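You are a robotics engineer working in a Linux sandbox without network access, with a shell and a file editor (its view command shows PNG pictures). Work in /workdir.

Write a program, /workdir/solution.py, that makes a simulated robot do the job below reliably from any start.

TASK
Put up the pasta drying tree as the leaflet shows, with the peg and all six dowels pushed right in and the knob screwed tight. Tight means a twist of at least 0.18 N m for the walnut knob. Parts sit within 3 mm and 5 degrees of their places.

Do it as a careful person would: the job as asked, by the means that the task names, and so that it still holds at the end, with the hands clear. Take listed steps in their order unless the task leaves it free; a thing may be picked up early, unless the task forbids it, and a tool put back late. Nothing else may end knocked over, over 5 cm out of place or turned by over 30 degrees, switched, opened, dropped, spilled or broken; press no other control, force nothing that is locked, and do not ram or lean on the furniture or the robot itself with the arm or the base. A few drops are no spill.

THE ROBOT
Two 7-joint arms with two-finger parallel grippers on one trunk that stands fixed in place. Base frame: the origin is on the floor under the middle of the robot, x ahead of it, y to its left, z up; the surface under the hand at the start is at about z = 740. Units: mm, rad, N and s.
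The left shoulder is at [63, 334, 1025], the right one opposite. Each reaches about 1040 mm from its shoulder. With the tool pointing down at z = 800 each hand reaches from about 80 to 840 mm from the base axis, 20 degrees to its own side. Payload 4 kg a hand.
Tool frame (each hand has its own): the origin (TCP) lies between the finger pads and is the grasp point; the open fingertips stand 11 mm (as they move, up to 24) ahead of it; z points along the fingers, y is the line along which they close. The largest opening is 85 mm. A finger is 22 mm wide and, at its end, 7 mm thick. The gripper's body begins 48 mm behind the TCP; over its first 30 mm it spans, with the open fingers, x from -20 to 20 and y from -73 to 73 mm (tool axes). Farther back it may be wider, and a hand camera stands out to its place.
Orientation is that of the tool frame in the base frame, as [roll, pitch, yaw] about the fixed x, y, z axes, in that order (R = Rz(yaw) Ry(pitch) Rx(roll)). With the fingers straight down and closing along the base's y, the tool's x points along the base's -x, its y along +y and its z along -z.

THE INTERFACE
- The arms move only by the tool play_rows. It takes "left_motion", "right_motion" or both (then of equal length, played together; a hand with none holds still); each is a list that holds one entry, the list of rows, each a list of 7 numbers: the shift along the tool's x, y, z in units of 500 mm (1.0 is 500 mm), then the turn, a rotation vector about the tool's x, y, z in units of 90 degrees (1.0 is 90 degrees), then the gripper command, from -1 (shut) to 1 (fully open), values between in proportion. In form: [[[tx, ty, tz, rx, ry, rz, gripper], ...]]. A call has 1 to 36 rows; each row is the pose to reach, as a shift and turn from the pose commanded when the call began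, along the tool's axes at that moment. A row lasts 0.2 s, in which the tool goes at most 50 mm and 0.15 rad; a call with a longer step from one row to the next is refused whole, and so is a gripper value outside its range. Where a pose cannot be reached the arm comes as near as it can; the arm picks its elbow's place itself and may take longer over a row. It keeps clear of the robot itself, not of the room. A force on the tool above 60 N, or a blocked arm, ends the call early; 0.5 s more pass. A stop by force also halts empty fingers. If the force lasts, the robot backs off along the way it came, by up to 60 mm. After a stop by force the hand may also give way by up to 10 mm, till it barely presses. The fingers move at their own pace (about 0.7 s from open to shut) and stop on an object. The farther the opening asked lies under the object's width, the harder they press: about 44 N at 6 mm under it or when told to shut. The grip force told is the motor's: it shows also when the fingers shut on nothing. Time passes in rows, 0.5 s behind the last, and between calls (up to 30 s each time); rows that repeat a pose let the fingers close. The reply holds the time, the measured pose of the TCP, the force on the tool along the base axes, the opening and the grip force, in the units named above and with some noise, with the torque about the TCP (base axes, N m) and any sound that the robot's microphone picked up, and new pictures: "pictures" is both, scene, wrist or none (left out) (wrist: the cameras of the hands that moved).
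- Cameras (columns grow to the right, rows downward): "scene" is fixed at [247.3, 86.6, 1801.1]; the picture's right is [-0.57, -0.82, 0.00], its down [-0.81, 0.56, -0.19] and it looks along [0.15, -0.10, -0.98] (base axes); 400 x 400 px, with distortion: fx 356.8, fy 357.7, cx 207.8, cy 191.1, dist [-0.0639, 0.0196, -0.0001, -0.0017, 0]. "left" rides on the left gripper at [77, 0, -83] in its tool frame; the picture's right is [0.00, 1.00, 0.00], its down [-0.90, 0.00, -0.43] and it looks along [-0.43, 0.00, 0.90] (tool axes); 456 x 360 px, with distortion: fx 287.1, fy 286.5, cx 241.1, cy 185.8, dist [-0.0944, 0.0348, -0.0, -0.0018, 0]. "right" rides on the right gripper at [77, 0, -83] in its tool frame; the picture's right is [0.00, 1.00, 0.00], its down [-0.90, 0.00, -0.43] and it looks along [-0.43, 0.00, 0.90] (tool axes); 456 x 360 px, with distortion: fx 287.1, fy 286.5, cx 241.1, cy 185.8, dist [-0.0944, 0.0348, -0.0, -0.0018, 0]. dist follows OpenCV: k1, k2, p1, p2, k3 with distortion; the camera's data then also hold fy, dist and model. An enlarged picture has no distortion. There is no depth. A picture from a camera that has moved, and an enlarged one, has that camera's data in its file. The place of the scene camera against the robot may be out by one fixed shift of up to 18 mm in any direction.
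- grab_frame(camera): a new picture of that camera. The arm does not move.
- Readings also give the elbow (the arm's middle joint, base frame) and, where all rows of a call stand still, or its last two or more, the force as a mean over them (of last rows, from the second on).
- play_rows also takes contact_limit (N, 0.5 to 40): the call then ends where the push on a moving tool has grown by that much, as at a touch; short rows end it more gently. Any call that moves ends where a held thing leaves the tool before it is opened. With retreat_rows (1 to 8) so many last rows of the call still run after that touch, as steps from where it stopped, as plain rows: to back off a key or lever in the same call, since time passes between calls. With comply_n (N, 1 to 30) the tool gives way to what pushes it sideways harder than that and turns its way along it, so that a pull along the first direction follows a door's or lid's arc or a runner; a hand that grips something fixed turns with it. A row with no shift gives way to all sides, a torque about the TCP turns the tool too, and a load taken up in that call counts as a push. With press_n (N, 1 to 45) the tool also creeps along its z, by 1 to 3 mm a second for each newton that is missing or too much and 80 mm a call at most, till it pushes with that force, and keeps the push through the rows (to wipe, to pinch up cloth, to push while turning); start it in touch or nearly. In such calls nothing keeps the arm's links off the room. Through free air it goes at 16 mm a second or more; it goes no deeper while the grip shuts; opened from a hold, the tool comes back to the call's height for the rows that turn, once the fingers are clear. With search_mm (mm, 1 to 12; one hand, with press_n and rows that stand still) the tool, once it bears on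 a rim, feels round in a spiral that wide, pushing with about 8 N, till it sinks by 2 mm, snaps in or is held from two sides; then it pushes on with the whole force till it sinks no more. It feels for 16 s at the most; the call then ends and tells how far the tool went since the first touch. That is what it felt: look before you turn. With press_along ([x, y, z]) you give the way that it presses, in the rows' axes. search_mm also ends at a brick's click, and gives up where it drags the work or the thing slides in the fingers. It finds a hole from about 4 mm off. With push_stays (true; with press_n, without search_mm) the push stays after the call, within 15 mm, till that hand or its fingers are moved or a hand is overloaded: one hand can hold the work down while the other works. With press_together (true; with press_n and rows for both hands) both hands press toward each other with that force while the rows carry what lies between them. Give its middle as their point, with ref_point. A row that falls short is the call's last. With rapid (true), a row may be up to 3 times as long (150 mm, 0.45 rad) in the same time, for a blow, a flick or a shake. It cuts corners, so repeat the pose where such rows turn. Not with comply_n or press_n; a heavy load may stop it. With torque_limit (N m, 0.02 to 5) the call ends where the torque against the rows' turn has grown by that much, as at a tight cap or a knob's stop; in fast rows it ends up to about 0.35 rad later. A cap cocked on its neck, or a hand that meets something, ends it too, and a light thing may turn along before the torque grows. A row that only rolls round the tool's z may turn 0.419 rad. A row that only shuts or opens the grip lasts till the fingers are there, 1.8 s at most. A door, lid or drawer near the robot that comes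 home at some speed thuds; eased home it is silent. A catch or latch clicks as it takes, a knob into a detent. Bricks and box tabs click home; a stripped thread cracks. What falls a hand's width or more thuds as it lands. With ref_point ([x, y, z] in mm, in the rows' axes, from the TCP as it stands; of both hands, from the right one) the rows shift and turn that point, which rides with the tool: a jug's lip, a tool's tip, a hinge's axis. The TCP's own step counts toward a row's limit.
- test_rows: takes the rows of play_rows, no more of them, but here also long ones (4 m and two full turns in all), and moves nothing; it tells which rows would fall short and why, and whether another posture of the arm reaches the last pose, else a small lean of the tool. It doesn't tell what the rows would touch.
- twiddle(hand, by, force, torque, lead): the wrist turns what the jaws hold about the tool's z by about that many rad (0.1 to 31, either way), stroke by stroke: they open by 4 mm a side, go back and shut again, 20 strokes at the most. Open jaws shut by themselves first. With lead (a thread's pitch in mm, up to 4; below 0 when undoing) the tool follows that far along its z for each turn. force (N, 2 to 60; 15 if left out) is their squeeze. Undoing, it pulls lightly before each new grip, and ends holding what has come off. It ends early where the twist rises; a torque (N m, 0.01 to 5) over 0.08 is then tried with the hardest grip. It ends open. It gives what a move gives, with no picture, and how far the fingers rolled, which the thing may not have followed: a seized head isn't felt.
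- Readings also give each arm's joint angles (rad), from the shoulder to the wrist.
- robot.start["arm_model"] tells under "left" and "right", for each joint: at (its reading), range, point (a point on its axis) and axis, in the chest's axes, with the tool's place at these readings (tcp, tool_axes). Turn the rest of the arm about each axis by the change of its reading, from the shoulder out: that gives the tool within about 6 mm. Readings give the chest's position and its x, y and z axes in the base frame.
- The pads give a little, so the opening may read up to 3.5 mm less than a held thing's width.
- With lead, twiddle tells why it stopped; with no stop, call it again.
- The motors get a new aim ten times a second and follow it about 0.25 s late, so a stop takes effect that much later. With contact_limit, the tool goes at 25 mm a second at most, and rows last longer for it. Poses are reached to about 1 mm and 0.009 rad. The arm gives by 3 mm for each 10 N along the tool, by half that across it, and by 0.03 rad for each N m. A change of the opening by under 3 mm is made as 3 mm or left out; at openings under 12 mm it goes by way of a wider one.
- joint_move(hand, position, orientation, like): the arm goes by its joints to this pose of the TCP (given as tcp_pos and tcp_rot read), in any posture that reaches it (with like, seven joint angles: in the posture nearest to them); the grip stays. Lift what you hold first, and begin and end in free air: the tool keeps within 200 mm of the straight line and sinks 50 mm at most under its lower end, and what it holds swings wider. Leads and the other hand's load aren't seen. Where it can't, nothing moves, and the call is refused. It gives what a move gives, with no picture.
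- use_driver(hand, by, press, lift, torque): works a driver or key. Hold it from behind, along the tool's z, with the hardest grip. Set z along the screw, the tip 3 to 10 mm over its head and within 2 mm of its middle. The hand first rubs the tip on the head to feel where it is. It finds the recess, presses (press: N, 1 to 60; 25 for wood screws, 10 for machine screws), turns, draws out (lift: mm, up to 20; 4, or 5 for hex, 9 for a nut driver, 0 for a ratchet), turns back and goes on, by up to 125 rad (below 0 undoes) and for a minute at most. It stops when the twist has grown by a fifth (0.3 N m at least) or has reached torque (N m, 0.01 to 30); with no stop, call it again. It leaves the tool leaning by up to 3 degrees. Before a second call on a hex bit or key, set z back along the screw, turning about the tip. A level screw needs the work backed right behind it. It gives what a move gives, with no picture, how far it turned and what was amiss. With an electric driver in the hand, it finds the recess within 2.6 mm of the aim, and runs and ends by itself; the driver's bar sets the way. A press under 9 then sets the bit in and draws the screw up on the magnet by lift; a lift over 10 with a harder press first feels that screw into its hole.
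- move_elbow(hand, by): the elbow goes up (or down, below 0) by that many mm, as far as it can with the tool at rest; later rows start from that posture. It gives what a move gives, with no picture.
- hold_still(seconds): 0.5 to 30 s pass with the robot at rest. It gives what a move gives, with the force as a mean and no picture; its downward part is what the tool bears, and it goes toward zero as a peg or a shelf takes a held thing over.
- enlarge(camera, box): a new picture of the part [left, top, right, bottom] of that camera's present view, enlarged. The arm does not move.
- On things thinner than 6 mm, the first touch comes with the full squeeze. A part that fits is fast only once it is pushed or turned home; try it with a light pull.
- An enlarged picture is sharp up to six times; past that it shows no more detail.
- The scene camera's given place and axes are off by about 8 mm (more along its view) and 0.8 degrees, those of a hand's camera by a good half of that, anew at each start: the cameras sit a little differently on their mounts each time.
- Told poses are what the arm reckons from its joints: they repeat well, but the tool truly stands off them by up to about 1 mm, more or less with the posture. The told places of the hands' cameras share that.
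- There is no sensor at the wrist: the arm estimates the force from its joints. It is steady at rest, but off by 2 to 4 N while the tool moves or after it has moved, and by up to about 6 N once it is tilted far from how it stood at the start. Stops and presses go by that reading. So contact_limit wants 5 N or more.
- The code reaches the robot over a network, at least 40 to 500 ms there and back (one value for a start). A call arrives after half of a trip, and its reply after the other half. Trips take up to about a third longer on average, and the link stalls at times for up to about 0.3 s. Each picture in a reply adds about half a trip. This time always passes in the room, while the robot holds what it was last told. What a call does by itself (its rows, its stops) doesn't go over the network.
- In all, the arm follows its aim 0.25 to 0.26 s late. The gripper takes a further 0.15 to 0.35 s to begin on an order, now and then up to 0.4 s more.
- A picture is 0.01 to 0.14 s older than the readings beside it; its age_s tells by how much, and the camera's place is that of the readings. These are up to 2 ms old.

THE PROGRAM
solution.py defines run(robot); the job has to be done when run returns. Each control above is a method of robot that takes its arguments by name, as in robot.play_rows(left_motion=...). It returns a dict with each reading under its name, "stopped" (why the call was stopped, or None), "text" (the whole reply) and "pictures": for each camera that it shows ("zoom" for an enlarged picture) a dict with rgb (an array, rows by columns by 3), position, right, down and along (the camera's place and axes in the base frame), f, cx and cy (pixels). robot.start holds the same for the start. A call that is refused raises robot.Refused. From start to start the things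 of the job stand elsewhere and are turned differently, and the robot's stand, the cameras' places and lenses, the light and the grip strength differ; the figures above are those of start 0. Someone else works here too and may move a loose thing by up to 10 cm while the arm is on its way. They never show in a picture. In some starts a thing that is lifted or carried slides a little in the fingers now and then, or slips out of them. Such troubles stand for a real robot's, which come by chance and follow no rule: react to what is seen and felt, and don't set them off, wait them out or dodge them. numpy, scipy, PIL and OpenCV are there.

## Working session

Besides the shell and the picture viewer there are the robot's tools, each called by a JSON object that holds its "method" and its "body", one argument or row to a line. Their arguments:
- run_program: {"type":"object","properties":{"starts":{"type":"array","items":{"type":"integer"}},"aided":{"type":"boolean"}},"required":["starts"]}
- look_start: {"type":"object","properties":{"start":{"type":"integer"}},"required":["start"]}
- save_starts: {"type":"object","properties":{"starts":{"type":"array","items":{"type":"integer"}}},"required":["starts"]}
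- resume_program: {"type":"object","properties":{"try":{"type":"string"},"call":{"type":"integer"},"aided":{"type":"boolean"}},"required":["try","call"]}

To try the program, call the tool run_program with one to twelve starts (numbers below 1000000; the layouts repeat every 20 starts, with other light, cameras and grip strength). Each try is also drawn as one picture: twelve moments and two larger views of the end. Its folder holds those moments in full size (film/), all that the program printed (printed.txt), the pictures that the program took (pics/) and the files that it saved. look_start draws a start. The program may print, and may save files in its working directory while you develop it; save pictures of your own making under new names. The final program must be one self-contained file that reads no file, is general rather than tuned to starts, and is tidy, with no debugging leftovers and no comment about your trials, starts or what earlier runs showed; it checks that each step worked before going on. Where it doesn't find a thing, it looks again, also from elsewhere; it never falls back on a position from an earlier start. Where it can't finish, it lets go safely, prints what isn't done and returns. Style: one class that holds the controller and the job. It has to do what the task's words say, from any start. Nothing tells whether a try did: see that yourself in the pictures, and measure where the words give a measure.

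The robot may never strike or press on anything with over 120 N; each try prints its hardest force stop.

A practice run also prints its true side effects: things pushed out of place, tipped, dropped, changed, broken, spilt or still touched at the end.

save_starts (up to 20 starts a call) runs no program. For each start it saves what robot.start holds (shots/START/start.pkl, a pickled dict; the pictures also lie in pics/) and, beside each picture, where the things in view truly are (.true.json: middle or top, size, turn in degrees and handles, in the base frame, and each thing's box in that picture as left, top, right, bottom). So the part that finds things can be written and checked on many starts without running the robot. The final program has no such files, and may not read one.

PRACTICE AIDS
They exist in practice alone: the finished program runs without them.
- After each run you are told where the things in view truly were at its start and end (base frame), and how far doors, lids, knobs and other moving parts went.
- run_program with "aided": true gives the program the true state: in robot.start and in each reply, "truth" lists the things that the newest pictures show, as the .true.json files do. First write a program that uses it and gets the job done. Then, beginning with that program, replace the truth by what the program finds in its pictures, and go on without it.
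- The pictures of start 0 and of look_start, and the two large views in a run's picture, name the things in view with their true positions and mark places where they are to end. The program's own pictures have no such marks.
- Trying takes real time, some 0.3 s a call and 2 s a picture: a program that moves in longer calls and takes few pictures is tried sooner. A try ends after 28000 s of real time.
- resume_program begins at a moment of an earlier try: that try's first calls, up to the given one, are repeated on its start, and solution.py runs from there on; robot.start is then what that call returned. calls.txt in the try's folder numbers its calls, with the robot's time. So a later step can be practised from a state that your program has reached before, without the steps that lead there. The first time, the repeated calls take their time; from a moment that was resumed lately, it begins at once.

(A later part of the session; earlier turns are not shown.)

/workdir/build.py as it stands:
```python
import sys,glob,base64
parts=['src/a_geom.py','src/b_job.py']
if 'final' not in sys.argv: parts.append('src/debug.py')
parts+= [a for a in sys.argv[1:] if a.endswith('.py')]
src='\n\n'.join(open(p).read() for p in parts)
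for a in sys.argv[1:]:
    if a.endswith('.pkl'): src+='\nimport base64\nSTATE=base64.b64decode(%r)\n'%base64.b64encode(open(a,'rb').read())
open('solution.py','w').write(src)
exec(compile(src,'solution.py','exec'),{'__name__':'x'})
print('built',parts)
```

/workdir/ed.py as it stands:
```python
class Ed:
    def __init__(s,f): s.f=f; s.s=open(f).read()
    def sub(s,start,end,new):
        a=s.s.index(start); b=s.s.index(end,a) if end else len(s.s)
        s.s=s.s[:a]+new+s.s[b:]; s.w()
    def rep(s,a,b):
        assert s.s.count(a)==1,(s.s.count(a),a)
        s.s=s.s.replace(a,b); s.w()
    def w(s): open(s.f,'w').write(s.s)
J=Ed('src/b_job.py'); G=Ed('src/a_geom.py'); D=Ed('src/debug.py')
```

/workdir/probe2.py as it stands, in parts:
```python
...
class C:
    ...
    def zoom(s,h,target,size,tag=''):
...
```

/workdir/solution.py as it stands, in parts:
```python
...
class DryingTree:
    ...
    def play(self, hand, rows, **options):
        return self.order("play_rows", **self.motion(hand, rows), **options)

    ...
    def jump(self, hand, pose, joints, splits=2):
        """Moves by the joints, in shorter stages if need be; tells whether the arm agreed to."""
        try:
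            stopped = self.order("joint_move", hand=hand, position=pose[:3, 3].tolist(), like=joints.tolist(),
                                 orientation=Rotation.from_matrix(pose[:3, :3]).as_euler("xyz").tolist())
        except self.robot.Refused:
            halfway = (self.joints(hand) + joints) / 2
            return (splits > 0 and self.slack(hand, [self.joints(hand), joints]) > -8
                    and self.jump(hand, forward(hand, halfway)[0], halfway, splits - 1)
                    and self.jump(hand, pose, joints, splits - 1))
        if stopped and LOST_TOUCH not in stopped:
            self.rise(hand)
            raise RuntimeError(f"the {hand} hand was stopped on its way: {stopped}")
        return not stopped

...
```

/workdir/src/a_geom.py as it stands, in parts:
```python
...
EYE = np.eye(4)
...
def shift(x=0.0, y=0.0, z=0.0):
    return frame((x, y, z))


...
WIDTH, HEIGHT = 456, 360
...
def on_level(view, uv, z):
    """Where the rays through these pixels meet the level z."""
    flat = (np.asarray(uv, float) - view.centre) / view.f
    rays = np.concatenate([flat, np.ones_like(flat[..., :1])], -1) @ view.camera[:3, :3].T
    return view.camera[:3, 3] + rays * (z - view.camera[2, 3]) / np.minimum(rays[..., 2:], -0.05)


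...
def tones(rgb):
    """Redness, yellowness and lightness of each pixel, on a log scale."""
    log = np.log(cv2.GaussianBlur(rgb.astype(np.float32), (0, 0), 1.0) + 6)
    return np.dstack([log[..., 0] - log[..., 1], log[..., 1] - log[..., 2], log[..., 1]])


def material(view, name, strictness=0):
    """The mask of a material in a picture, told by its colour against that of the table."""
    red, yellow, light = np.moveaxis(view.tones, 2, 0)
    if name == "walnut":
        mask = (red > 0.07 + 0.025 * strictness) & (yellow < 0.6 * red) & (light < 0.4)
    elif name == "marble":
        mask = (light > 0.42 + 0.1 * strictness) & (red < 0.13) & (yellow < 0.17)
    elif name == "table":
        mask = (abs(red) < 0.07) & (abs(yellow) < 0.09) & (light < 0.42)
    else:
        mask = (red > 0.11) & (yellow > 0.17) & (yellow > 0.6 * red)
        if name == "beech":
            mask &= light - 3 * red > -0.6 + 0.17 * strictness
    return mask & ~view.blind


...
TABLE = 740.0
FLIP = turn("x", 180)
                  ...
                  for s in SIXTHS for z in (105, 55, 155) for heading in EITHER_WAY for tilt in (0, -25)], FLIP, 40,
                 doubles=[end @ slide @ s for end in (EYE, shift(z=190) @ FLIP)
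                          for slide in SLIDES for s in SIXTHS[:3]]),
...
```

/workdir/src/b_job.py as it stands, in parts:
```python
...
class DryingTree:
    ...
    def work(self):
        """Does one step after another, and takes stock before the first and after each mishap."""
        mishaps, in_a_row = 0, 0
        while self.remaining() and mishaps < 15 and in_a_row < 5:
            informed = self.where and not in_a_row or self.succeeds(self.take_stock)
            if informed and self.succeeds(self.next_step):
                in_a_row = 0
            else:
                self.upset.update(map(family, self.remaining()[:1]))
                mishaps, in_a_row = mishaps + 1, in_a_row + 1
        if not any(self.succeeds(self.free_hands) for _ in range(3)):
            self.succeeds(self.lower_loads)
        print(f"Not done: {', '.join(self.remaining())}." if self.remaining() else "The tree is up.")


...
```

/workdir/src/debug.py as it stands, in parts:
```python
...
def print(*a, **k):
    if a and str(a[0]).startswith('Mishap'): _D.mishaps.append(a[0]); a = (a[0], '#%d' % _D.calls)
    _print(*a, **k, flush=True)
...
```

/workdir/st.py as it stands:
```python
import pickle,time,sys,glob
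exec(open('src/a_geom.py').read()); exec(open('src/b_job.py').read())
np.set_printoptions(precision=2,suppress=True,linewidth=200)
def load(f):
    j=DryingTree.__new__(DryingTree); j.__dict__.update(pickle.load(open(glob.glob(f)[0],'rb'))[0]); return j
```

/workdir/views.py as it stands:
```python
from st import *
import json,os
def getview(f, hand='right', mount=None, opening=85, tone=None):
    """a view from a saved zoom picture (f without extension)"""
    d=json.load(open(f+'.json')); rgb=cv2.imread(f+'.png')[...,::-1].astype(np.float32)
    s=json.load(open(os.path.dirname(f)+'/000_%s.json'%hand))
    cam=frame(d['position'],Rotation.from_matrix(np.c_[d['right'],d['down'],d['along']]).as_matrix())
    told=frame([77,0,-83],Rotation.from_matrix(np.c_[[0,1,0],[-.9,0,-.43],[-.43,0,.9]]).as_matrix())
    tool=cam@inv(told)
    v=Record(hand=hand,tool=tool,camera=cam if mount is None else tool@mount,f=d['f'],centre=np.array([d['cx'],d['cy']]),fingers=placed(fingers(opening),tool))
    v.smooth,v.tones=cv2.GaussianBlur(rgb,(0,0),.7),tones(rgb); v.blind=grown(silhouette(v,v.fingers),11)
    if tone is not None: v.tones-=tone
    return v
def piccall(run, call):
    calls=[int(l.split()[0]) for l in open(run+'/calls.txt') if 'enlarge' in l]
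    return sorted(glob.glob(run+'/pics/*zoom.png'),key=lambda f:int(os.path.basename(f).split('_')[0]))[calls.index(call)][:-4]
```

View /workdir/view/a.png

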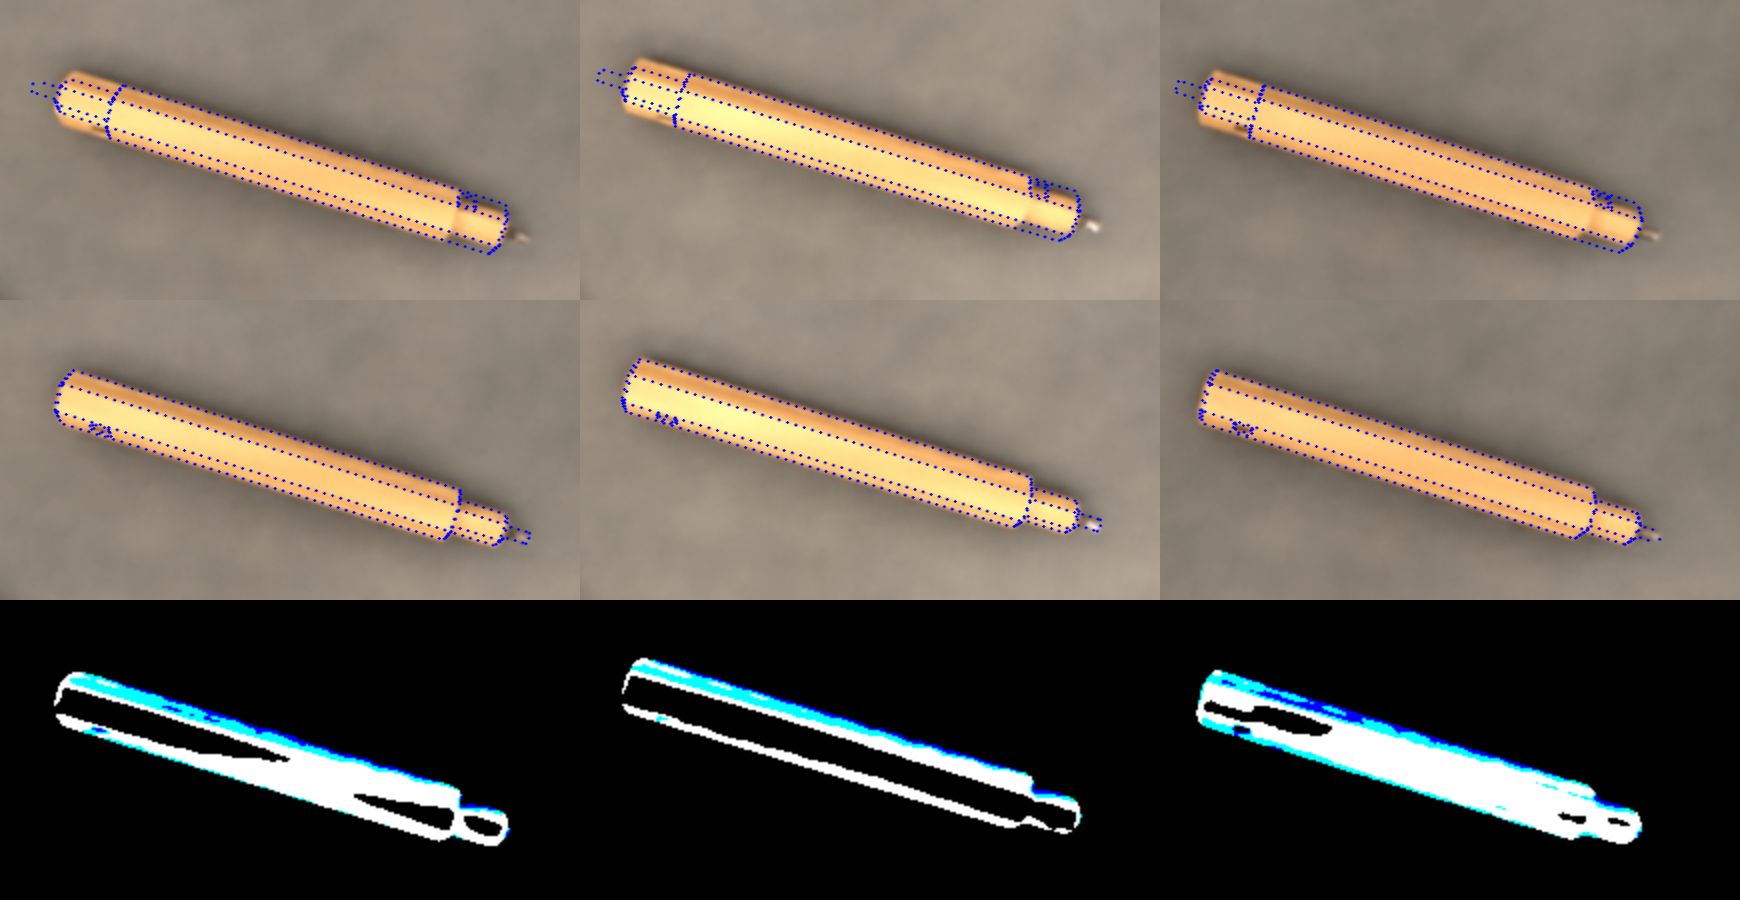

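```bash
cd /workdir && python3 - <<'EOF'
from ed import *
G.rep("for end in (EYE, shift(z=190) @ FLIP)","for end in (EYE, shift(z=200.5) @ FLIP)")
G.rep("""        mask = (red > 0.11) & (yellow > 0.17) & (yellow > 0.6 * red)
""","""        glare = view.smooth[..., 0] > 245
        mask = ((red > 0.11) | glare) & (yellow > 0.17) & (yellow > 0.6 * red)
""")
J.rep("mishaps < 15 and in_a_row < 5","mishaps < 20 and in_a_row < 8")
EOF
python3 t44.py | head -12
cat > t47.py <<'EOF'
from views import *
import os
out=[]
for R in sorted(glob.glob('runs/04[46]_start*')):
    fs=sorted(glob.glob(R+'/pics/*zoom.png'),key=lambda f:int(os.path.basename(f).split('_')[0]))
    best=(0,None,None)
    tones_={}
    for f in fs[:40]:
        d=json.load(open(f[:-4]+'.json'))
        if d['f']>330: continue
        v=getview(f[:-4]); ground=on_level(v,np.dstack(np.meshgrid(range(WIDTH),range(HEIGHT))),TABLE)
        sel=~v.blind&(abs(ground[...,0]-500)<140)
        if sel.sum()<30000: continue
        v.tones-=np.median(v.tones[sel],0)
        red,yellow,light=np.moveaxis(v.tones,2,0)
        new=material(v,'wood'); add=new&~(red>0.11)
        if add.sum()>best[0]: best=(add.sum(),f,v,add)
    print(R,best[:2])
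    if best[0]: out.append(best)
out.sort(key=lambda b:-b[0])
ims=[]
for n,f,v,add in out[:8]:
    c=v.smooth[...,::-1].clip(0,255).astype(np.uint8).copy(); c[add]=(255,0,0); cv2.putText(c,f[5:17]+f[-13:-9],(4,14),0,.5,(0,255,255)); ims.append(c)
while len(ims)%4: ims.append(0*ims[0])
cv2.imwrite('view/a.png',np.vstack([np.hstack(ims[k:k+4]) for k in range(0,len(ims),4)]))
EOF
python3 t47.py
```

```text
tool [ 600.43 -308.16 1049.48] 1
tool [ 648.53 -263.87 1061.28] 1
tool [ 600.88 -218.45 1048.7 ] 1
guess 0.9363420427553444 [ 614.33 -265.71  751.  ] [-0.3  -0.96  0.  ]
guess 0.8991061960309044 [ 614.02 -271.44  761.39] [-0.29 -0.95 -0.14]
guess 0.883177570093458 [ 616.94 -262.87  766.55] [-0.29 -0.95  0.14]
guess 0.8520165618770127 [ 619.9  -247.65  751.  ] [0.3  0.96 0.  ]
guess 0.8432629278951201 [ 619.64 -254.39  766.55] [0.29 0.95 0.14]
guess 0.8301858955444084 [ 622.15 -245.26  761.39] [ 0.29  0.95 -0.14]
0.8524300798261544 392.25687920927584 [ 614.27 -269.72  758.99] [-0.3  -0.96 -0.01] [ 0.83 -0.25 -0.5 ]
pose [[   0.83    0.48   -0.3   647.91]
 [  -0.25   -0.15   -0.96 -160.8 ]
runs/044_start66 (np.int64(224), 'runs/044_start66/pics/089_zoom.png')
runs/044_start67 (np.int64(195), 'runs/044_start67/pics/056_zoom.png')
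runs/044_start68 (np.int64(236), 'runs/044_start68/pics/096_zoom.png')
runs/044_start69 (np.int64(444), 'runs/044_start69/pics/059_zoom.png')
runs/044_start70 (np.int64(647), 'runs/044_start70/pics/057_zoom.png')
runs/044_start71 (np.int64(95), 'runs/044_start71/pics/026_zoom.png')
runs/044_start72 (np.int64(895), 'runs/044_start72/pics/055_zoom.png')
runs/044_start73 (0, None)
runs/044_start74 (np.int64(37), 'runs/044_start74/pics/178_zoom.png')
runs/044_start75 (np.int64(68), 'runs/044_start75/pics/054_zoom.png')
runs/044_start76 (np.int64(80), 'runs/044_start76/pics/029_zoom.png')
runs/044_start77 (np.int64(719), 'runs/044_start77/pics/058_zoom.png')
runs/046_start78 (np.int64(119), 'runs/046_start78/pics/011_zoom.png')
runs/046_start79 (np.int64(534), 'runs/046_start79/pics/056_zoom.png')
runs/046_start80 (np.int64(195), 'runs/046_start80/pics/134_zoom.png')
runs/046_start81 (np.int64(63), 'runs/046_start81/pics/022_zoom.png')
runs/046_start82 (np.int64(66), 'runs/046_start82/pics/133_zoom.png')
runs/046_start83 (np.int64(1298), 'runs/046_start83/pics/057_zoom.png')
runs/046_start84 (np.int64(62), 'runs/046_start84/pics/026_zoom.png')
runs/046_start85 (np.int64(398), 'runs/046_start85/pics/056_zoom.png')
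runs/046_start86 (np.int64(3252), 'runs/046_start86/pics/199_zoom.png')
runs/046_start87 (np.int64(342), 'runs/046_start87/pics/057_zoom.png')
runs/046_start88 (np.int64(50), 'runs/046_start88/pics/026_zoom.png')
runs/046_start89 (np.int64(253), 'runs/046_start89/pics/271_zoom.png')
```

View /workdir/view/a.png

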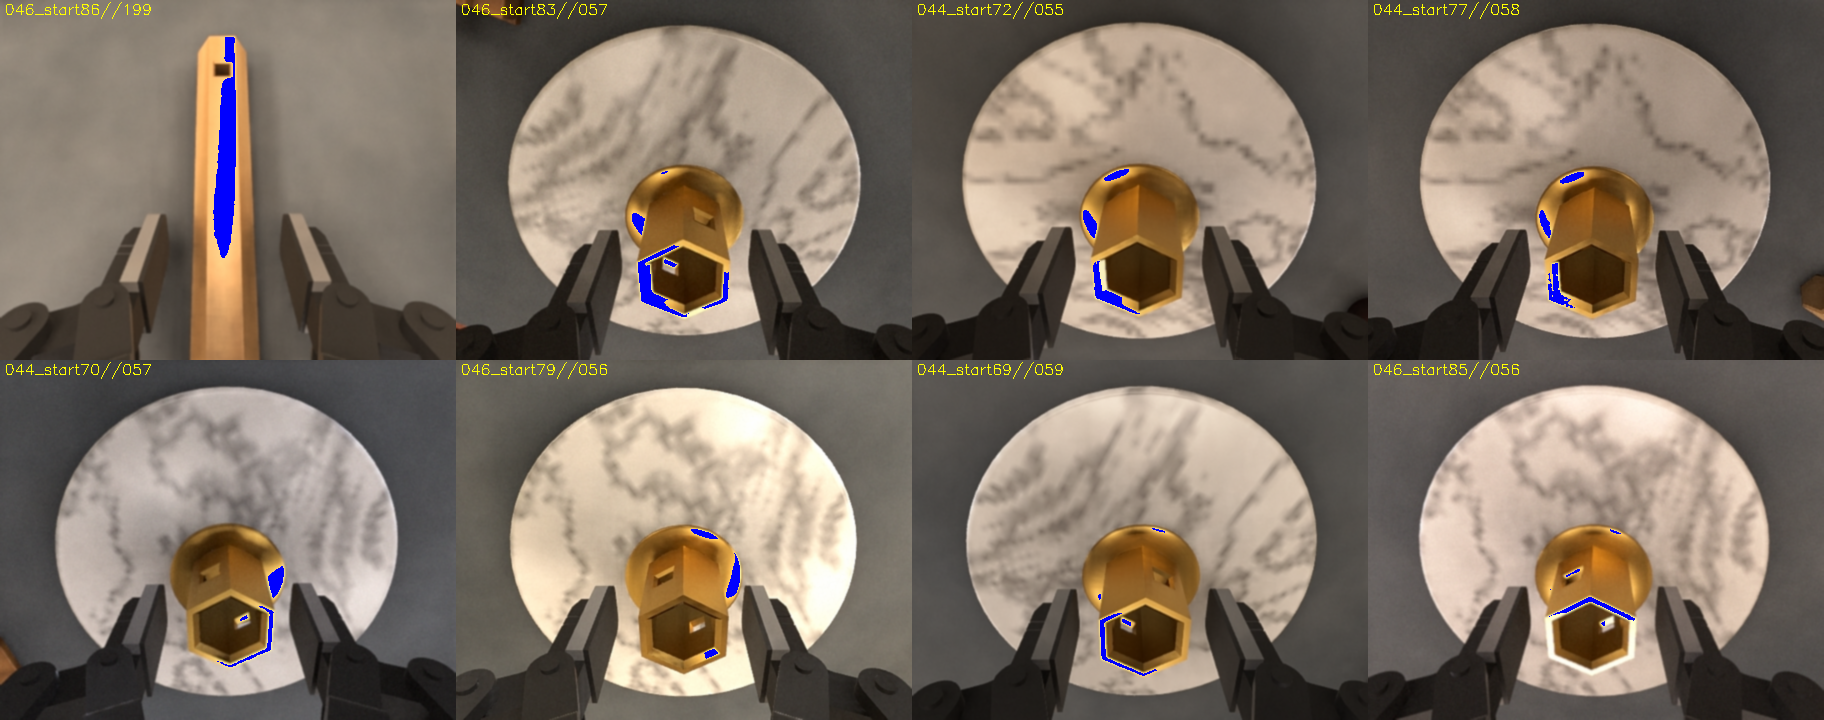

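```bash
cd /workdir && python3 build.py final && cp -r src src_bak_047 && diff src_bak_045/a_geom.py src/a_geom.py; diff src_bak_045/b_job.py src/b_job.py; awk 'length>120' solution.py | wc -l
```

```text
built ['src/a_geom.py', 'src/b_job.py']
334c334,335
<         mask = (red > 0.11) & (yellow > 0.17) & (yellow > 0.6 * red)
---
>         glare = view.smooth[..., 0] > 245
>         mask = ((red > 0.11) | glare) & (yellow > 0.17) & (yellow > 0.6 * red)
549c550
<                  doubles=[end @ slide @ s for end in (EYE, shift(z=190) @ FLIP)
---
>                  doubles=[end @ slide @ s for end in (EYE, shift(z=200.5) @ FLIP)
1222c1222
<         while self.remaining() and mishaps < 15 and in_a_row < 5:
---
>         while self.remaining() and mishaps < 20 and in_a_row < 8:
0
```

{"method": "run_program", "body": {
  "starts": [90,91,92,93,94,95,96,97,98,99,100,101]
}}

```text
start 90: the program ran to its end; ended at 1471 s after 610 calls; force stops 0; side effects: none; picture: runs/047_start90/film.png
truly, at the start (base frame, mm): marble foot middle [484.0, 18.0, 773.0], turned -78.0 degrees; beech post middle [664.0, -264.0, 751.0], turned 9.0 degrees; walnut peg middle [572.0, -205.0, 748.0], turned -124.0 degrees; walnut head middle [388.0, -232.0, 753.0], turned 42.0 degrees; beech dowel middle [466.0, 357.0, 761.0], turned -3.0 degrees; beech dowel middle [464.0, 323.0, 761.0], turned -3.0 degrees; beech dowel middle [462.0, 289.0, 761.0], turned -3.0 degrees; beech dowel middle [460.0, 255.0, 761.0], turned -3.0 degrees; beech dowel middle [458.0, 221.0, 761.0], turned -3.0 degrees; beech dowel middle [456.0, 187.0, 761.0], turned -3.0 degrees; walnut knob middle [567.0, -373.0, 754.0], turned 71.0 degrees; dowel rest middle [461.0, 271.0,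 750.0], turned -93.0 degrees
truly, at the end (base frame, mm): marble foot middle [505.0, -17.0, 773.0], turned -153.0 degrees; beech post middle [505.0, -17.0, 880.0], turned -154.0 degrees; walnut peg middle [508.0, -24.0, 787.0], turned 27.0 degrees; beech dowel middle [553.0, 53.0, 969.0], turned 56.0 degrees; beech dowel middle [590.0, -24.0, 969.0], turned -5.0 degrees; beech dowel middle [540.0, -94.0, 970.0], turned -65.0 degrees; beech dowel middle [457.0, -88.0, 969.0], turned -124.0 degrees; beech dowel middle [420.0, -11.0, 969.0], turned 176.0 degrees; beech dowel middle [469.0, 60.0, 969.0], turned 115.0 degrees; dowel rest middle [461.0, 272.0, 750.0], turned -93.0 degrees
The tree is up.

start 91: the program ran to its end; ended at 1531 s after 532 calls; force stops 0; side effects: none; picture: runs/047_start91/film.png
truly, at the start (base frame, mm): marble foot middle [500.0, -39.0, 773.0], turned 36.0 degrees; beech post middle [517.0, -282.0, 751.0], turned -13.0 degrees; walnut peg middle [315.0, -171.0, 748.0], turned 131.0 degrees; walnut head middle [420.0, -463.0, 753.0], turned -82.0 degrees; beech dowel middle [464.0, 297.0, 761.0], turned 32.0 degrees; beech dowel middle [482.0, 268.0, 761.0], turned 32.0 degrees; beech dowel middle [500.0, 239.0, 761.0], turned 32.0 degrees; beech dowel middle [518.0, 210.0, 761.0], turned 32.0 degrees; beech dowel middle [536.0, 181.0, 761.0], turned 32.0 degrees; beech dowel middle [554.0, 152.0, 761.0], turned 32.0 degrees; walnut knob middle [365.0, -317.0, 754.0], turned -31.0 degrees; dowel rest middle [509.0, 224.0, 750.0], turned -58.0 degrees
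truly, at the end (base frame, mm): marble foot middle [510.0, -38.0, 773.0], turned 26.0 degrees; beech post middle [510.0, -38.0, 880.0], turned -155.0 degrees; walnut peg middle [513.0, -45.0, 787.0], turned 26.0 degrees; walnut head middle [510.0, -38.0, 969.0], turned -155.0 degrees; beech dowel middle [559.0, 31.0, 969.0], turned 55.0 degrees; beech dowel middle [595.0, -46.0, 969.0], turned -5.0 degrees; beech dowel middle [546.0, -116.0, 969.0], turned -65.0 degrees; beech dowel middle [461.0, -107.0, 969.0], turned 54.0 degrees; beech dowel middle [426.0, -31.0, 969.0], turned -5.0 degrees; beech dowel middle [475.0, 39.0, 969.0], turned -65.0 degrees; walnut knob middle [510.0, -38.0, 996.0], turned -139.0 degrees
The tree is up.

start 92: the program ran to its end; ended at 1908 s after 736 calls; force stops 0; side effects: none; picture: runs/047_start92/film.png
truly, at the start (base frame, mm): marble foot middle [414.0, -72.0, 773.0], turned -136.0 degrees; beech post middle [535.0, -367.0, 751.0], turned -14.0 degrees; walnut peg middle [379.0, -285.0, 748.0], turned 6.0 degrees; walnut head middle [607.0, -93.0, 753.0], turned 42.0 degrees; beech dowel middle [536.0, 302.0, 761.0], turned -31.0 degrees; beech dowel middle [518.0, 273.0, 761.0], turned -31.0 degrees; beech dowel middle [501.0, 244.0, 761.0], turned -31.0 degrees; beech dowel middle [483.0, 214.0, 761.0], turned -31.0 degrees; beech dowel middle [466.0, 185.0, 761.0], turned -31.0 degrees; beech dowel middle [448.0, 156.0, 761.0], turned -31.0 degrees; walnut knob middle [452.0, -235.0, 754.0], turned 67.0 degrees; dowel rest middle [492.0, 228.0, 750.0], turned -121.0 degrees; leaflet middle [809.0, -73.0, 873.0], turned -80.0 degrees
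truly, at the end (base frame, mm): marble foot middle [416.0, -66.0, 773.0], turned -154.0 degrees; beech post middle [416.0, -66.0, 880.0], turned -155.0 degrees; walnut peg middle [419.0, -72.0, 787.0], turned 26.0 degrees; walnut head middle [416.0, -66.0, 969.0], turned 145.0 degrees; beech dowel middle [464.0, 4.0, 970.0], turned -124.0 degrees; beech dowel middle [501.0, -72.0, 970.0], turned 177.0 degrees; beech dowel middle [453.0, -143.0, 969.0], turned -64.0 degrees; beech dowel middle [368.0, -137.0, 969.0], turned -124.0 degrees; beech dowel middle [331.0, -59.0, 969.0], turned 175.0 degrees; beech dowel middle [378.0, 10.0, 969.0], turned 117.0 degrees
The tree is up.

start 93: the program ran to its end; ended at 1522 s after 621 calls; force stops 0; side effects: none; picture: runs/047_start93/film.png
truly, at the start (base frame, mm): marble foot middle [531.0, 109.0, 773.0], turned 75.0 degrees; beech post middle [570.0, -153.0, 751.0], turned -2.0 degrees; walnut peg middle [485.0, -45.0, 748.0], turned 108.0 degrees; walnut head middle [647.0, -104.0, 753.0], turned 180.0 degrees; beech dowel middle [528.0, 510.0, 761.0], turned 10.0 degrees; beech dowel middle [534.0, 477.0, 761.0], turned 10.0 degrees; beech dowel middle [540.0, 443.0, 761.0], turned 10.0 degrees; beech dowel middle [546.0, 410.0, 761.0], turned 10.0 degrees; beech dowel middle [552.0, 376.0, 761.0], turned 10.0 degrees; beech dowel middle [558.0, 343.0, 761.0], turned 10.0 degrees; walnut knob middle [628.0, -196.0, 754.0], turned 101.0 degrees; dowel rest middle [543.0, 426.0, 750.0], turned -80.0 degrees
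truly, at the end (base frame, mm): marble foot middle [440.0, 89.0, 773.0], turned 26.0 degrees; beech post middle [441.0, 89.0, 880.0], turned -155.0 degrees; walnut peg middle [443.0, 83.0, 787.0], turned 26.0 degrees; beech dowel middle [490.0, 158.0, 970.0], turned -125.0 degrees; beech dowel middle [525.0, 81.0, 968.0], turned 175.0 degrees; beech dowel middle [477.0, 12.0, 969.0], turned 115.0 degrees; beech dowel middle [391.0, 19.0, 969.0], turned 55.0 degrees; beech dowel middle [356.0, 97.0, 969.0], turned -6.0 degrees; beech dowel middle [405.0, 166.0, 969.0], turned -66.0 degrees
The tree is up.

start 94: the program ran to its end; ended at 1954 s after 748 calls; force stops 0; side effects: none; picture: runs/047_start94/film.png
truly, at the start (base frame, mm): marble foot middle [498.0, 34.0, 773.0], turned -151.0 degrees; beech post middle [481.0, -239.0, 751.0], turned 21.0 degrees; walnut peg middle [285.0, -158.0, 748.0], turned 109.0 degrees; walnut head middle [645.0, -137.0, 753.0], turned 82.0 degrees; beech dowel middle [366.0, 405.0, 761.0], turned 4.0 degrees; beech dowel middle [368.0, 371.0, 761.0], turned 4.0 degrees; beech dowel middle [370.0, 337.0, 761.0], turned 4.0 degrees; beech dowel middle [373.0, 303.0, 761.0], turned 4.0 degrees; beech dowel middle [375.0, 269.0, 761.0], turned 4.0 degrees; beech dowel middle [378.0, 235.0, 761.0], turned 4.0 degrees; walnut knob middle [264.0, -289.0, 754.0], turned 168.0 degrees; dowel rest middle [372.0, 319.0, 750.0], turned -86.0 degrees; leaflet middle [843.0, 11.0, 873.0], turned -105.0 degrees
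truly, at the end (base frame, mm): marble foot middle [500.0, 47.0, 773.0], turned -153.0 degrees; beech post middle [500.0, 47.0, 880.0], turned -155.0 degrees; walnut peg middle [502.0, 41.0, 787.0], turned 27.0 degrees; walnut head middle [499.0, 47.0, 969.0], turned -95.0 degrees; beech dowel middle [549.0, 117.0, 971.0], turned 54.0 degrees; beech dowel middle [584.0, 40.0, 969.0], turned -5.0 degrees; beech dowel middle [535.0, -30.0, 970.0], turned -66.0 degrees; beech dowel middle [451.0, -23.0, 970.0], turned -125.0 degrees; beech dowel middle [415.0, 56.0, 969.0], turned 174.0 degrees; beech dowel middle [463.0, 124.0, 970.0], turned -65.0 degrees; walnut knob middle [500.0, 47.0, 996.0], turned -144.0 degrees; dowel rest middle [372.0, 321.0, 750.0], turned -86.0 degrees
Mishap: the peg has left the fingers.
Mishap: the dowel 3 has left the fingers.
The tree is up.

start 95: the program ran to its end; ended at 1803 s after 695 calls; force stops 0; side effects: none; picture: runs/047_start95/film.png
truly, at the start (base frame, mm): marble foot middle [636.0, -106.0, 773.0], turned -80.0 degrees; beech post middle [722.0, -358.0, 751.0], turned -25.0 degrees; walnut peg middle [501.0, -118.0, 748.0], turned -33.0 degrees; walnut head middle [458.0, -426.0, 753.0], turned -136.0 degrees; beech dowel middle [618.0, 258.0, 761.0], turned -16.0 degrees; beech dowel middle [609.0, 225.0, 761.0], turned -16.0 degrees; beech dowel middle [600.0, 192.0, 761.0], turned -16.0 degrees; beech dowel middle [591.0, 159.0, 761.0], turned -16.0 degrees; beech dowel middle [581.0, 127.0, 761.0], turned -16.0 degrees; beech dowel middle [572.0, 94.0, 761.0], turned -16.0 degrees; walnut knob middle [430.0, -244.0, 754.0], turned 71.0 degrees; dowel rest middle [595.0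, 175.0, 750.0], turned -106.0 degrees
truly, at the end (base frame, mm): marble foot middle [429.0, -4.0, 773.0], turned -154.0 degrees; beech post middle [429.0, -4.0, 880.0], turned -155.0 degrees; walnut peg middle [432.0, -10.0, 787.0], turned 26.0 degrees; walnut head middle [429.0, -4.0, 969.0], turned -155.0 degrees; beech dowel middle [477.0, 66.0, 970.0], turned -124.0 degrees; beech dowel middle [513.0, -11.0, 970.0], turned 175.0 degrees; beech dowel middle [465.0, -81.0, 970.0], turned 115.0 degrees; beech dowel middle [380.0, -73.0, 970.0], turned 55.0 degrees; beech dowel middle [344.0, 3.0, 969.0], turned -5.0 degrees; beech dowel middle [392.0, 73.0, 970.0], turned -64.0 degrees; walnut knob middle [429.0, -4.0, 996.0], turned -157.0 degrees
Mishap: the foot is not where it was seen.
The tree is up.

start 96: the program ran to its end; ended at 1719 s after 671 calls; force stops 0; side effects: none; picture: runs/047_start96/film.png
truly, at the start (base frame, mm): marble foot middle [336.0, 45.0, 773.0], turned -164.0 degrees; beech post middle [567.0, -304.0, 751.0], turned 19.0 degrees; walnut peg middle [309.0, -287.0, 748.0], turned 85.0 degrees; walnut head middle [500.0, -58.0, 753.0], turned -89.0 degrees; beech dowel middle [503.0, 397.0, 761.0], turned -20.0 degrees; beech dowel middle [491.0, 365.0, 761.0], turned -20.0 degrees; beech dowel middle [479.0, 333.0, 761.0], turned -20.0 degrees; beech dowel middle [468.0, 302.0, 761.0], turned -20.0 degrees; beech dowel middle [456.0, 270.0, 761.0], turned -20.0 degrees; beech dowel middle [444.0, 238.0, 761.0], turned -20.0 degrees; walnut knob middle [382.0, -394.0, 754.0], turned -80.0 degrees; dowel rest middle [473.0, 317.0, 750.0], turned -110.0 degrees; leaflet middle [757.0, 14.0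, 873.0], turned -90.0 degrees
truly, at the end (base frame, mm): marble foot middle [335.0, 56.0, 773.0], turned -153.0 degrees; beech post middle [336.0, 57.0, 880.0], turned -154.0 degrees; walnut peg middle [338.0, 50.0, 787.0], turned 27.0 degrees; walnut head middle [336.0, 57.0, 969.0], turned 146.0 degrees; beech dowel middle [383.0, 127.0, 970.0], turned -123.0 degrees; beech dowel middle [420.0, 52.0, 969.0], turned -3.0 degrees; beech dowel middle [373.0, -20.0, 969.0], turned -64.0 degrees; beech dowel middle [287.0, -13.0, 968.0], turned -125.0 degrees; beech dowel middle [251.0, 62.0, 969.0], turned 177.0 degrees; beech dowel middle [298.0, 133.0, 969.0], turned 116.0 degrees; walnut knob middle [336.0, 57.0, 996.0], turned 76.0 degrees; dowel rest middle [474.0, 318.0, 750.0], turned -110.0 degrees
Mishap: the dowel 5 has left the fingers.
The tree is up.

start 97: the program ran to its end; ended at 1994 s after 776 calls; force stops 0; side effects: none; picture: runs/047_start97/film.png
truly, at the start (base frame, mm): marble foot middle [620.0, 22.0, 773.0], turned -138.0 degrees; beech post middle [680.0, -226.0, 751.0], turned 7.0 degrees; walnut peg middle [429.0, -160.0, 748.0], turned -147.0 degrees; walnut head middle [565.0, -196.0, 753.0], turned 43.0 degrees; beech dowel middle [507.0, 360.0, 761.0], turned -19.0 degrees; beech dowel middle [496.0, 328.0, 761.0], turned -19.0 degrees; beech dowel middle [485.0, 296.0, 761.0], turned -19.0 degrees; beech dowel middle [473.0, 264.0, 761.0], turned -19.0 degrees; beech dowel middle [462.0, 232.0, 761.0], turned -19.0 degrees; beech dowel middle [451.0, 200.0, 761.0], turned -19.0 degrees; walnut knob middle [432.0, -363.0, 754.0], turned -55.0 degrees; dowel rest middle [479.0, 280.0,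 750.0], turned -109.0 degrees
truly, at the end (base frame, mm): marble foot middle [518.0, -19.0, 773.0], turned -153.0 degrees; beech post middle [518.0, -19.0, 880.0], turned -155.0 degrees; walnut peg middle [521.0, -25.0, 787.0], turned 26.0 degrees; walnut head middle [518.0, -19.0, 969.0], turned 25.0 degrees; beech dowel middle [568.0, 50.0, 971.0], turned 54.0 degrees; beech dowel middle [603.0, -26.0, 970.0], turned -4.0 degrees; beech dowel middle [556.0, -96.0, 970.0], turned -63.0 degrees; beech dowel middle [470.0, -90.0, 969.0], turned -124.0 degrees; beech dowel middle [433.0, -13.0, 969.0], turned 176.0 degrees; beech dowel middle [483.0, 58.0, 970.0], turned 114.0 degrees; walnut knob middle [518.0, -19.0, 996.0], turned -100.0 degrees
Mishap: the post has left the fingers.
Mishap: the dowel 4 has left the fingers.
The tree is up.

start 98: the program ran to its end; ended at 1604 s after 603 calls; force stops 0; side effects: none; picture: runs/047_start98/film.png
truly, at the start (base frame, mm): marble foot middle [496.0, 124.0, 773.0], turned -132.0 degrees; beech post middle [553.0, -134.0, 751.0], turned -8.0 degrees; walnut peg middle [297.0, -21.0, 748.0], turned 87.0 degrees; walnut head middle [378.0, -257.0, 753.0], turned 73.0 degrees; beech dowel middle [435.0, 463.0, 761.0], turned 29.0 degrees; beech dowel middle [452.0, 433.0, 761.0], turned 29.0 degrees; beech dowel middle [468.0, 403.0, 761.0], turned 29.0 degrees; beech dowel middle [485.0, 373.0, 761.0], turned 29.0 degrees; beech dowel middle [501.0, 344.0, 761.0], turned 29.0 degrees; beech dowel middle [517.0, 314.0, 761.0], turned 29.0 degrees; walnut knob middle [352.0, -111.0, 754.0], turned 105.0 degrees; dowel rest middle [477.0, 388.0, 750.0], turned -61.0 degrees
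truly, at the end (base frame, mm): marble foot middle [457.0, 45.0, 773.0], turned -154.0 degrees; beech post middle [457.0, 45.0, 880.0], turned -155.0 degrees; walnut peg middle [459.0, 39.0, 787.0], turned 26.0 degrees; walnut head middle [457.0, 45.0, 969.0], turned 25.0 degrees; beech dowel middle [506.0, 115.0, 970.0], turned 54.0 degrees; beech dowel middle [542.0, 40.0, 970.0], turned -4.0 degrees; beech dowel middle [492.0, -32.0, 970.0], turned -66.0 degrees; beech dowel middle [407.0, -24.0, 969.0], turned -126.0 degrees; beech dowel middle [372.0, 52.0, 969.0], turned -5.0 degrees; beech dowel middle [419.0, 122.0, 969.0], turned -64.0 degrees; walnut knob middle [457.0, 45.0, 996.0], turned 89.0 degrees; dowel rest middle [476.0, 390.0, 750.0], turned -61.0 degrees
The tree is up.

start 99: the program ran to its end; ended at 1755 s after 756 calls; force stops 0; side effects: none; picture: runs/047_start99/film.png
truly, at the start (base frame, mm): marble foot middle [499.0, -37.0, 773.0], turned -100.0 degrees; beech post middle [515.0, -388.0, 751.0], turned -19.0 degrees; walnut peg middle [430.0, -237.0, 748.0], turned -98.0 degrees; walnut head middle [337.0, -162.0, 753.0], turned -154.0 degrees; beech dowel middle [470.0, 347.0, 761.0], turned 4.0 degrees; beech dowel middle [472.0, 313.0, 761.0], turned 4.0 degrees; beech dowel middle [475.0, 279.0, 761.0], turned 4.0 degrees; beech dowel middle [477.0, 245.0, 761.0], turned 4.0 degrees; beech dowel middle [479.0, 211.0, 761.0], turned 4.0 degrees; beech dowel middle [482.0, 177.0, 761.0], turned 4.0 degrees; walnut knob middle [636.0, -332.0, 754.0], turned 57.0 degrees; dowel rest middle [476.0, 262.0, 750.0], turned -86.0 degrees; leaflet middle [745.0, 64.0, 873.0], turned -86.0 degrees
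truly, at the end (base frame, mm): marble foot middle [492.0, -33.0, 773.0], turned -153.0 degrees; beech post middle [492.0, -33.0, 880.0], turned -154.0 degrees; walnut peg middle [495.0, -39.0, 787.0], turned 27.0 degrees; walnut head middle [492.0, -33.0, 969.0], turned 86.0 degrees; beech dowel middle [540.0, 37.0, 970.0], turned 55.0 degrees; beech dowel middle [577.0, -39.0, 970.0], turned -4.0 degrees; beech dowel middle [530.0, -110.0, 970.0], turned -64.0 degrees; beech dowel middle [444.0, -104.0, 969.0], turned -124.0 degrees; beech dowel middle [407.0, -27.0, 969.0], turned 175.0 degrees; beech dowel middle [454.0, 43.0, 968.0], turned -63.0 degrees; walnut knob middle [492.0, -33.0, 996.0], turned -113.0 degrees
Mishap: the head is not where it was.
The tree is up.

start 100: the program ran to its end; ended at 1513 s after 617 calls; force stops 0; side effects: none; picture: runs/047_start100/film.png
truly, at the start (base frame, mm): marble foot middle [521.0, -22.0, 773.0], turned -9.0 degrees; beech post middle [633.0, -284.0, 751.0], turned 9.0 degrees; walnut peg middle [473.0, -151.0, 748.0], turned -90.0 degrees; walnut head middle [390.0, -310.0, 753.0], turned 130.0 degrees; beech dowel middle [351.0, 300.0, 761.0], turned 5.0 degrees; beech dowel middle [354.0, 266.0, 761.0], turned 5.0 degrees; beech dowel middle [357.0, 233.0, 761.0], turned 5.0 degrees; beech dowel middle [360.0, 199.0, 761.0], turned 5.0 degrees; beech dowel middle [363.0, 165.0, 761.0], turned 5.0 degrees; beech dowel middle [365.0, 131.0, 761.0], turned 5.0 degrees; walnut knob middle [381.0, -102.0, 754.0], turned -141.0 degrees; dowel rest middle [358.0, 215.0, 750.0], turned -85.0 degrees
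truly, at the end (base frame, mm): marble foot middle [531.0, -17.0, 773.0], turned 24.0 degrees; beech post middle [532.0, -17.0, 880.0], turned -157.0 degrees; walnut peg middle [534.0, -23.0, 787.0], turned 24.0 degrees; walnut head middle [532.0, -17.0, 969.0], turned 85.0 degrees; beech dowel middle [580.0, 53.0, 969.0], turned 56.0 degrees; beech dowel middle [616.0, -25.0, 970.0], turned -5.0 degrees; beech dowel middle [567.0, -94.0, 969.0], turned -65.0 degrees; beech dowel middle [483.0, -87.0, 969.0], turned -125.0 degrees; beech dowel middle [447.0, -10.0, 969.0], turned 175.0 degrees; beech dowel middle [496.0, 60.0, 969.0], turned 115.0 degrees; walnut knob middle [532.0, -17.0, 996.0], turned 137.0 degrees; dowel rest middle [358.0, 217.0, 750.0], turned -85.0 degrees
Mishap: the foot is not where it was seen.
The tree is up.

start 101: the program ran to its end; ended at 1375 s after 556 calls; force stops 0; side effects: none; picture: runs/047_start101/film.png
truly, at the start (base frame, mm): marble foot middle [450.0, 19.0, 773.0], turned -92.0 degrees; beech post middle [615.0, -192.0, 751.0], turned 8.0 degrees; walnut peg middle [291.0, -19.0, 748.0], turned 21.0 degrees; walnut head middle [340.0, -276.0, 753.0], turned 167.0 degrees; beech dowel middle [587.0, 406.0, 761.0], turned -38.0 degrees; beech dowel middle [567.0, 379.0, 761.0], turned -38.0 degrees; beech dowel middle [546.0, 353.0, 761.0], turned -38.0 degrees; beech dowel middle [525.0, 326.0, 761.0], turned -38.0 degrees; beech dowel middle [504.0, 299.0, 761.0], turned -38.0 degrees; beech dowel middle [483.0, 272.0, 761.0], turned -38.0 degrees; walnut knob middle [470.0, -128.0, 754.0], turned -101.0 degrees; dowel rest middle [535.0, 339.0, 750.0], turned -128.0 degrees
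truly, at the end (base frame, mm): marble foot middle [447.0, 31.0, 773.0], turned -154.0 degrees; beech post middle [447.0, 31.0, 880.0], turned -156.0 degrees; walnut peg middle [450.0, 25.0, 787.0], turned 26.0 degrees; walnut head middle [447.0, 31.0, 969.0], turned 145.0 degrees; beech dowel middle [497.0, 100.0, 971.0], turned -126.0 degrees; beech dowel middle [532.0, 23.0, 970.0], turned 174.0 degrees; beech dowel middle [482.0, -47.0, 970.0], turned 114.0 degrees; beech dowel middle [398.0, -39.0, 969.0], turned 55.0 degrees; beech dowel middle [363.0, 38.0, 968.0], turned -5.0 degrees; beech dowel middle [410.0, 107.0, 970.0], turned -64.0 degrees; walnut knob middle [447.0, 31.0, 996.0], turned 0.0 degrees
The tree is up.
```

```bash
cd /workdir && cmp solution.py runs/047_start90/solution.py && echo same; ls runs/047_start90/film; python3 - <<'EOF'
import cv2,numpy as np
for s in (90,92,93):
    im=cv2.imread(f'runs/047_start{s}/film.png'); print(im.shape)
EOF
for s in 90 92 93 99; do echo $s; awk '{printf "%s ", $4}' runs/047_start$s/calls.txt | sed 's/hold_still enlarge/L/g; s/play_rows/p/g; s/joint_move/j/g; s/twiddle/T/g; s/ //g' | fold -w 200; echo; done
```

```text
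same
00_0s.png
01_45s.png
02_80s.png
03_130s.png
04_214s.png
05_311s.png
06_399s.png
07_638s.png
08_883s.png
09_1153s.png
10_1277s.png
11_1471s.png
(1000, 1280, 3)
(1000, 1280, 3)
(1000, 1280, 3)
90
pjpjpjLjLjpjLjLjjLjLjjLjjLpjLppLpppjjppppjjLjLjjLjjLpjLjLjpjLppLppjjjpLpppLpppjjLppLppjjjjpjjLppppLpppLpppppjjjjjLpjLppLpppjjjpLpppLpppjjLppLppjjjpLpppTTTTppLpjLpppppppjjLppppjjjjLppLppjjjpLpppppppppp
LppppjjLpppppppjjLppppjLppLppjjpLppppppppppLpLpLpjjppppppppppppjjLppppjjLpppppppjjLppppjjLppLppjjpLppppppppppLpLpLpjjppppppppppppjjLppppjjLpppppppjjLppppjjLppLpppjjpLpppppppppLppppjjLpppppppjjLppppjjL
ppLppjjpLpppppppppppppLppppjjLpppppppjjLppppjjLppLppjjpLppppppppppppppLpLpLpjjppppppppppjjLppppjpjjLpjLppppppjjLpjjjppppjjjjLpj
92
pjpjpjLjLjpjLjLjjLjLjLjLpjLppLpppjppppjjLjLjLjLpjLjLjpjLppLppjjjpLpppLpppjLpjLpjLppLppjjpjjjLppppLpppLpppppjjjjjLpjjjLpjLpjLpjLpjpLpLpLjLpjpLpLpLpjLppLppjpppppjpLpLpLjpjLppLppjjjpLpppLpppjjLppLppjjjpL
pppTTTTppLpjLpppppppjjLppppjjjjLppLppjjjpLpppppppppppppLpLpLpjjppppppppppjjLppppjjLpppppppjjLppppjjjLppLppjjjjjjpLpppppppppppLppppjjLpppppppjjLppppjjLppLppjjjjjjpLppppppppppLpLpLpjjpppppppppppjjLppppj
jLpppppppjjLppppjjjLppLppjjjjjjpLpppppppppppLpLpLpjjpppppppppppjjLppppjjLpppppppjjLppppjjLppLppjjpLppppppppppLpLpLpjjpppppppppppjjLppppjjLpppppppjjLppppjjLppLppjjpLppppppppppLpLpLpjjppppppppppjjLppppj
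pjjLpjLppppppjLpjjjppppjjjLpj
93
jjjjpjpjLjLjpjLjLjjjLjLjjLjjLpjLppLppjppppjjLjLjLjLpjLjLjpjLppLppjjjpLpppLpppjLppLppjjpjLppppLpppLpppppjjjLpjjLppLpppjjjpLpppLpppjjLppLppjjpLpppTTTTppLpjLpppppppjjLppppjjjjLppLppjjjpLppppppppLpLpLpjjp
pppppppppjjLppppjjLpppppppjjLppppjLppLppjjjjpLppppppppppLppppjjLpppppppjjLppppjLppLppjjjjpLpppppppppppLppppjjLpppppppjjLppppjLppLpppjjjjpLppppppppLpLpLpjjpppppppppppppjjLppppjjLpppppppjjLppppjLppLpppj
jjpLpppppppppppLpLpLpjjppppppppjjLppppjjLpppppppjjLppppjLppLpppjjjpLppppppppppLpLpLpjjppppppppjjLppppjpjjLpjjLppppppjjLpjjjjppppjjjjLpj
99
pjpjpjLjLjpjLjLjjLjLjjjjLjjLpjLppLpppjppppjjLjLjjLjjLpjLjLjpjLppLpppjjjpLpppLpppjjLppLpppjppppjpjLppLppLpjLpjpLpLpLpjLppLppjjjjpjjLppppLpppLpppppjjjjjjLpjLppLpppjjjpLpppLpppjjLpjLppLpppjjjpLpppTTTTppL
pjLpppppppjjLppppjjLppLpppjjjjjpLpppppppppLpLpLpjjppppppppjLpppjpjpjLjLLjpjLpjpLpLpLpjpLpLpLjLjjLpppjLpLpLpjjpppppppppjjLpLpLpjjpppppppppppppjjLppppjjLpppppppjjLppppjLppLpppjjjpLpppppppppLppppjjLppppp
ppjjLppppjLppLppjjpLppppppppppppppLppppjjLpppppppjjLppppjLppLppjjpLpppppppppLpLpLpjjpppppppppppppjjLppppjjLpppppppjjLppppjjLppLppjjpLpppppppppLpLpLpjjpppppppppppjjLppppjjLpppppppjjLppppjjLppLppjjpLppp
ppppppLppppjpjjLpjjLppppppjjLpjjjppppjjjjLpj
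```

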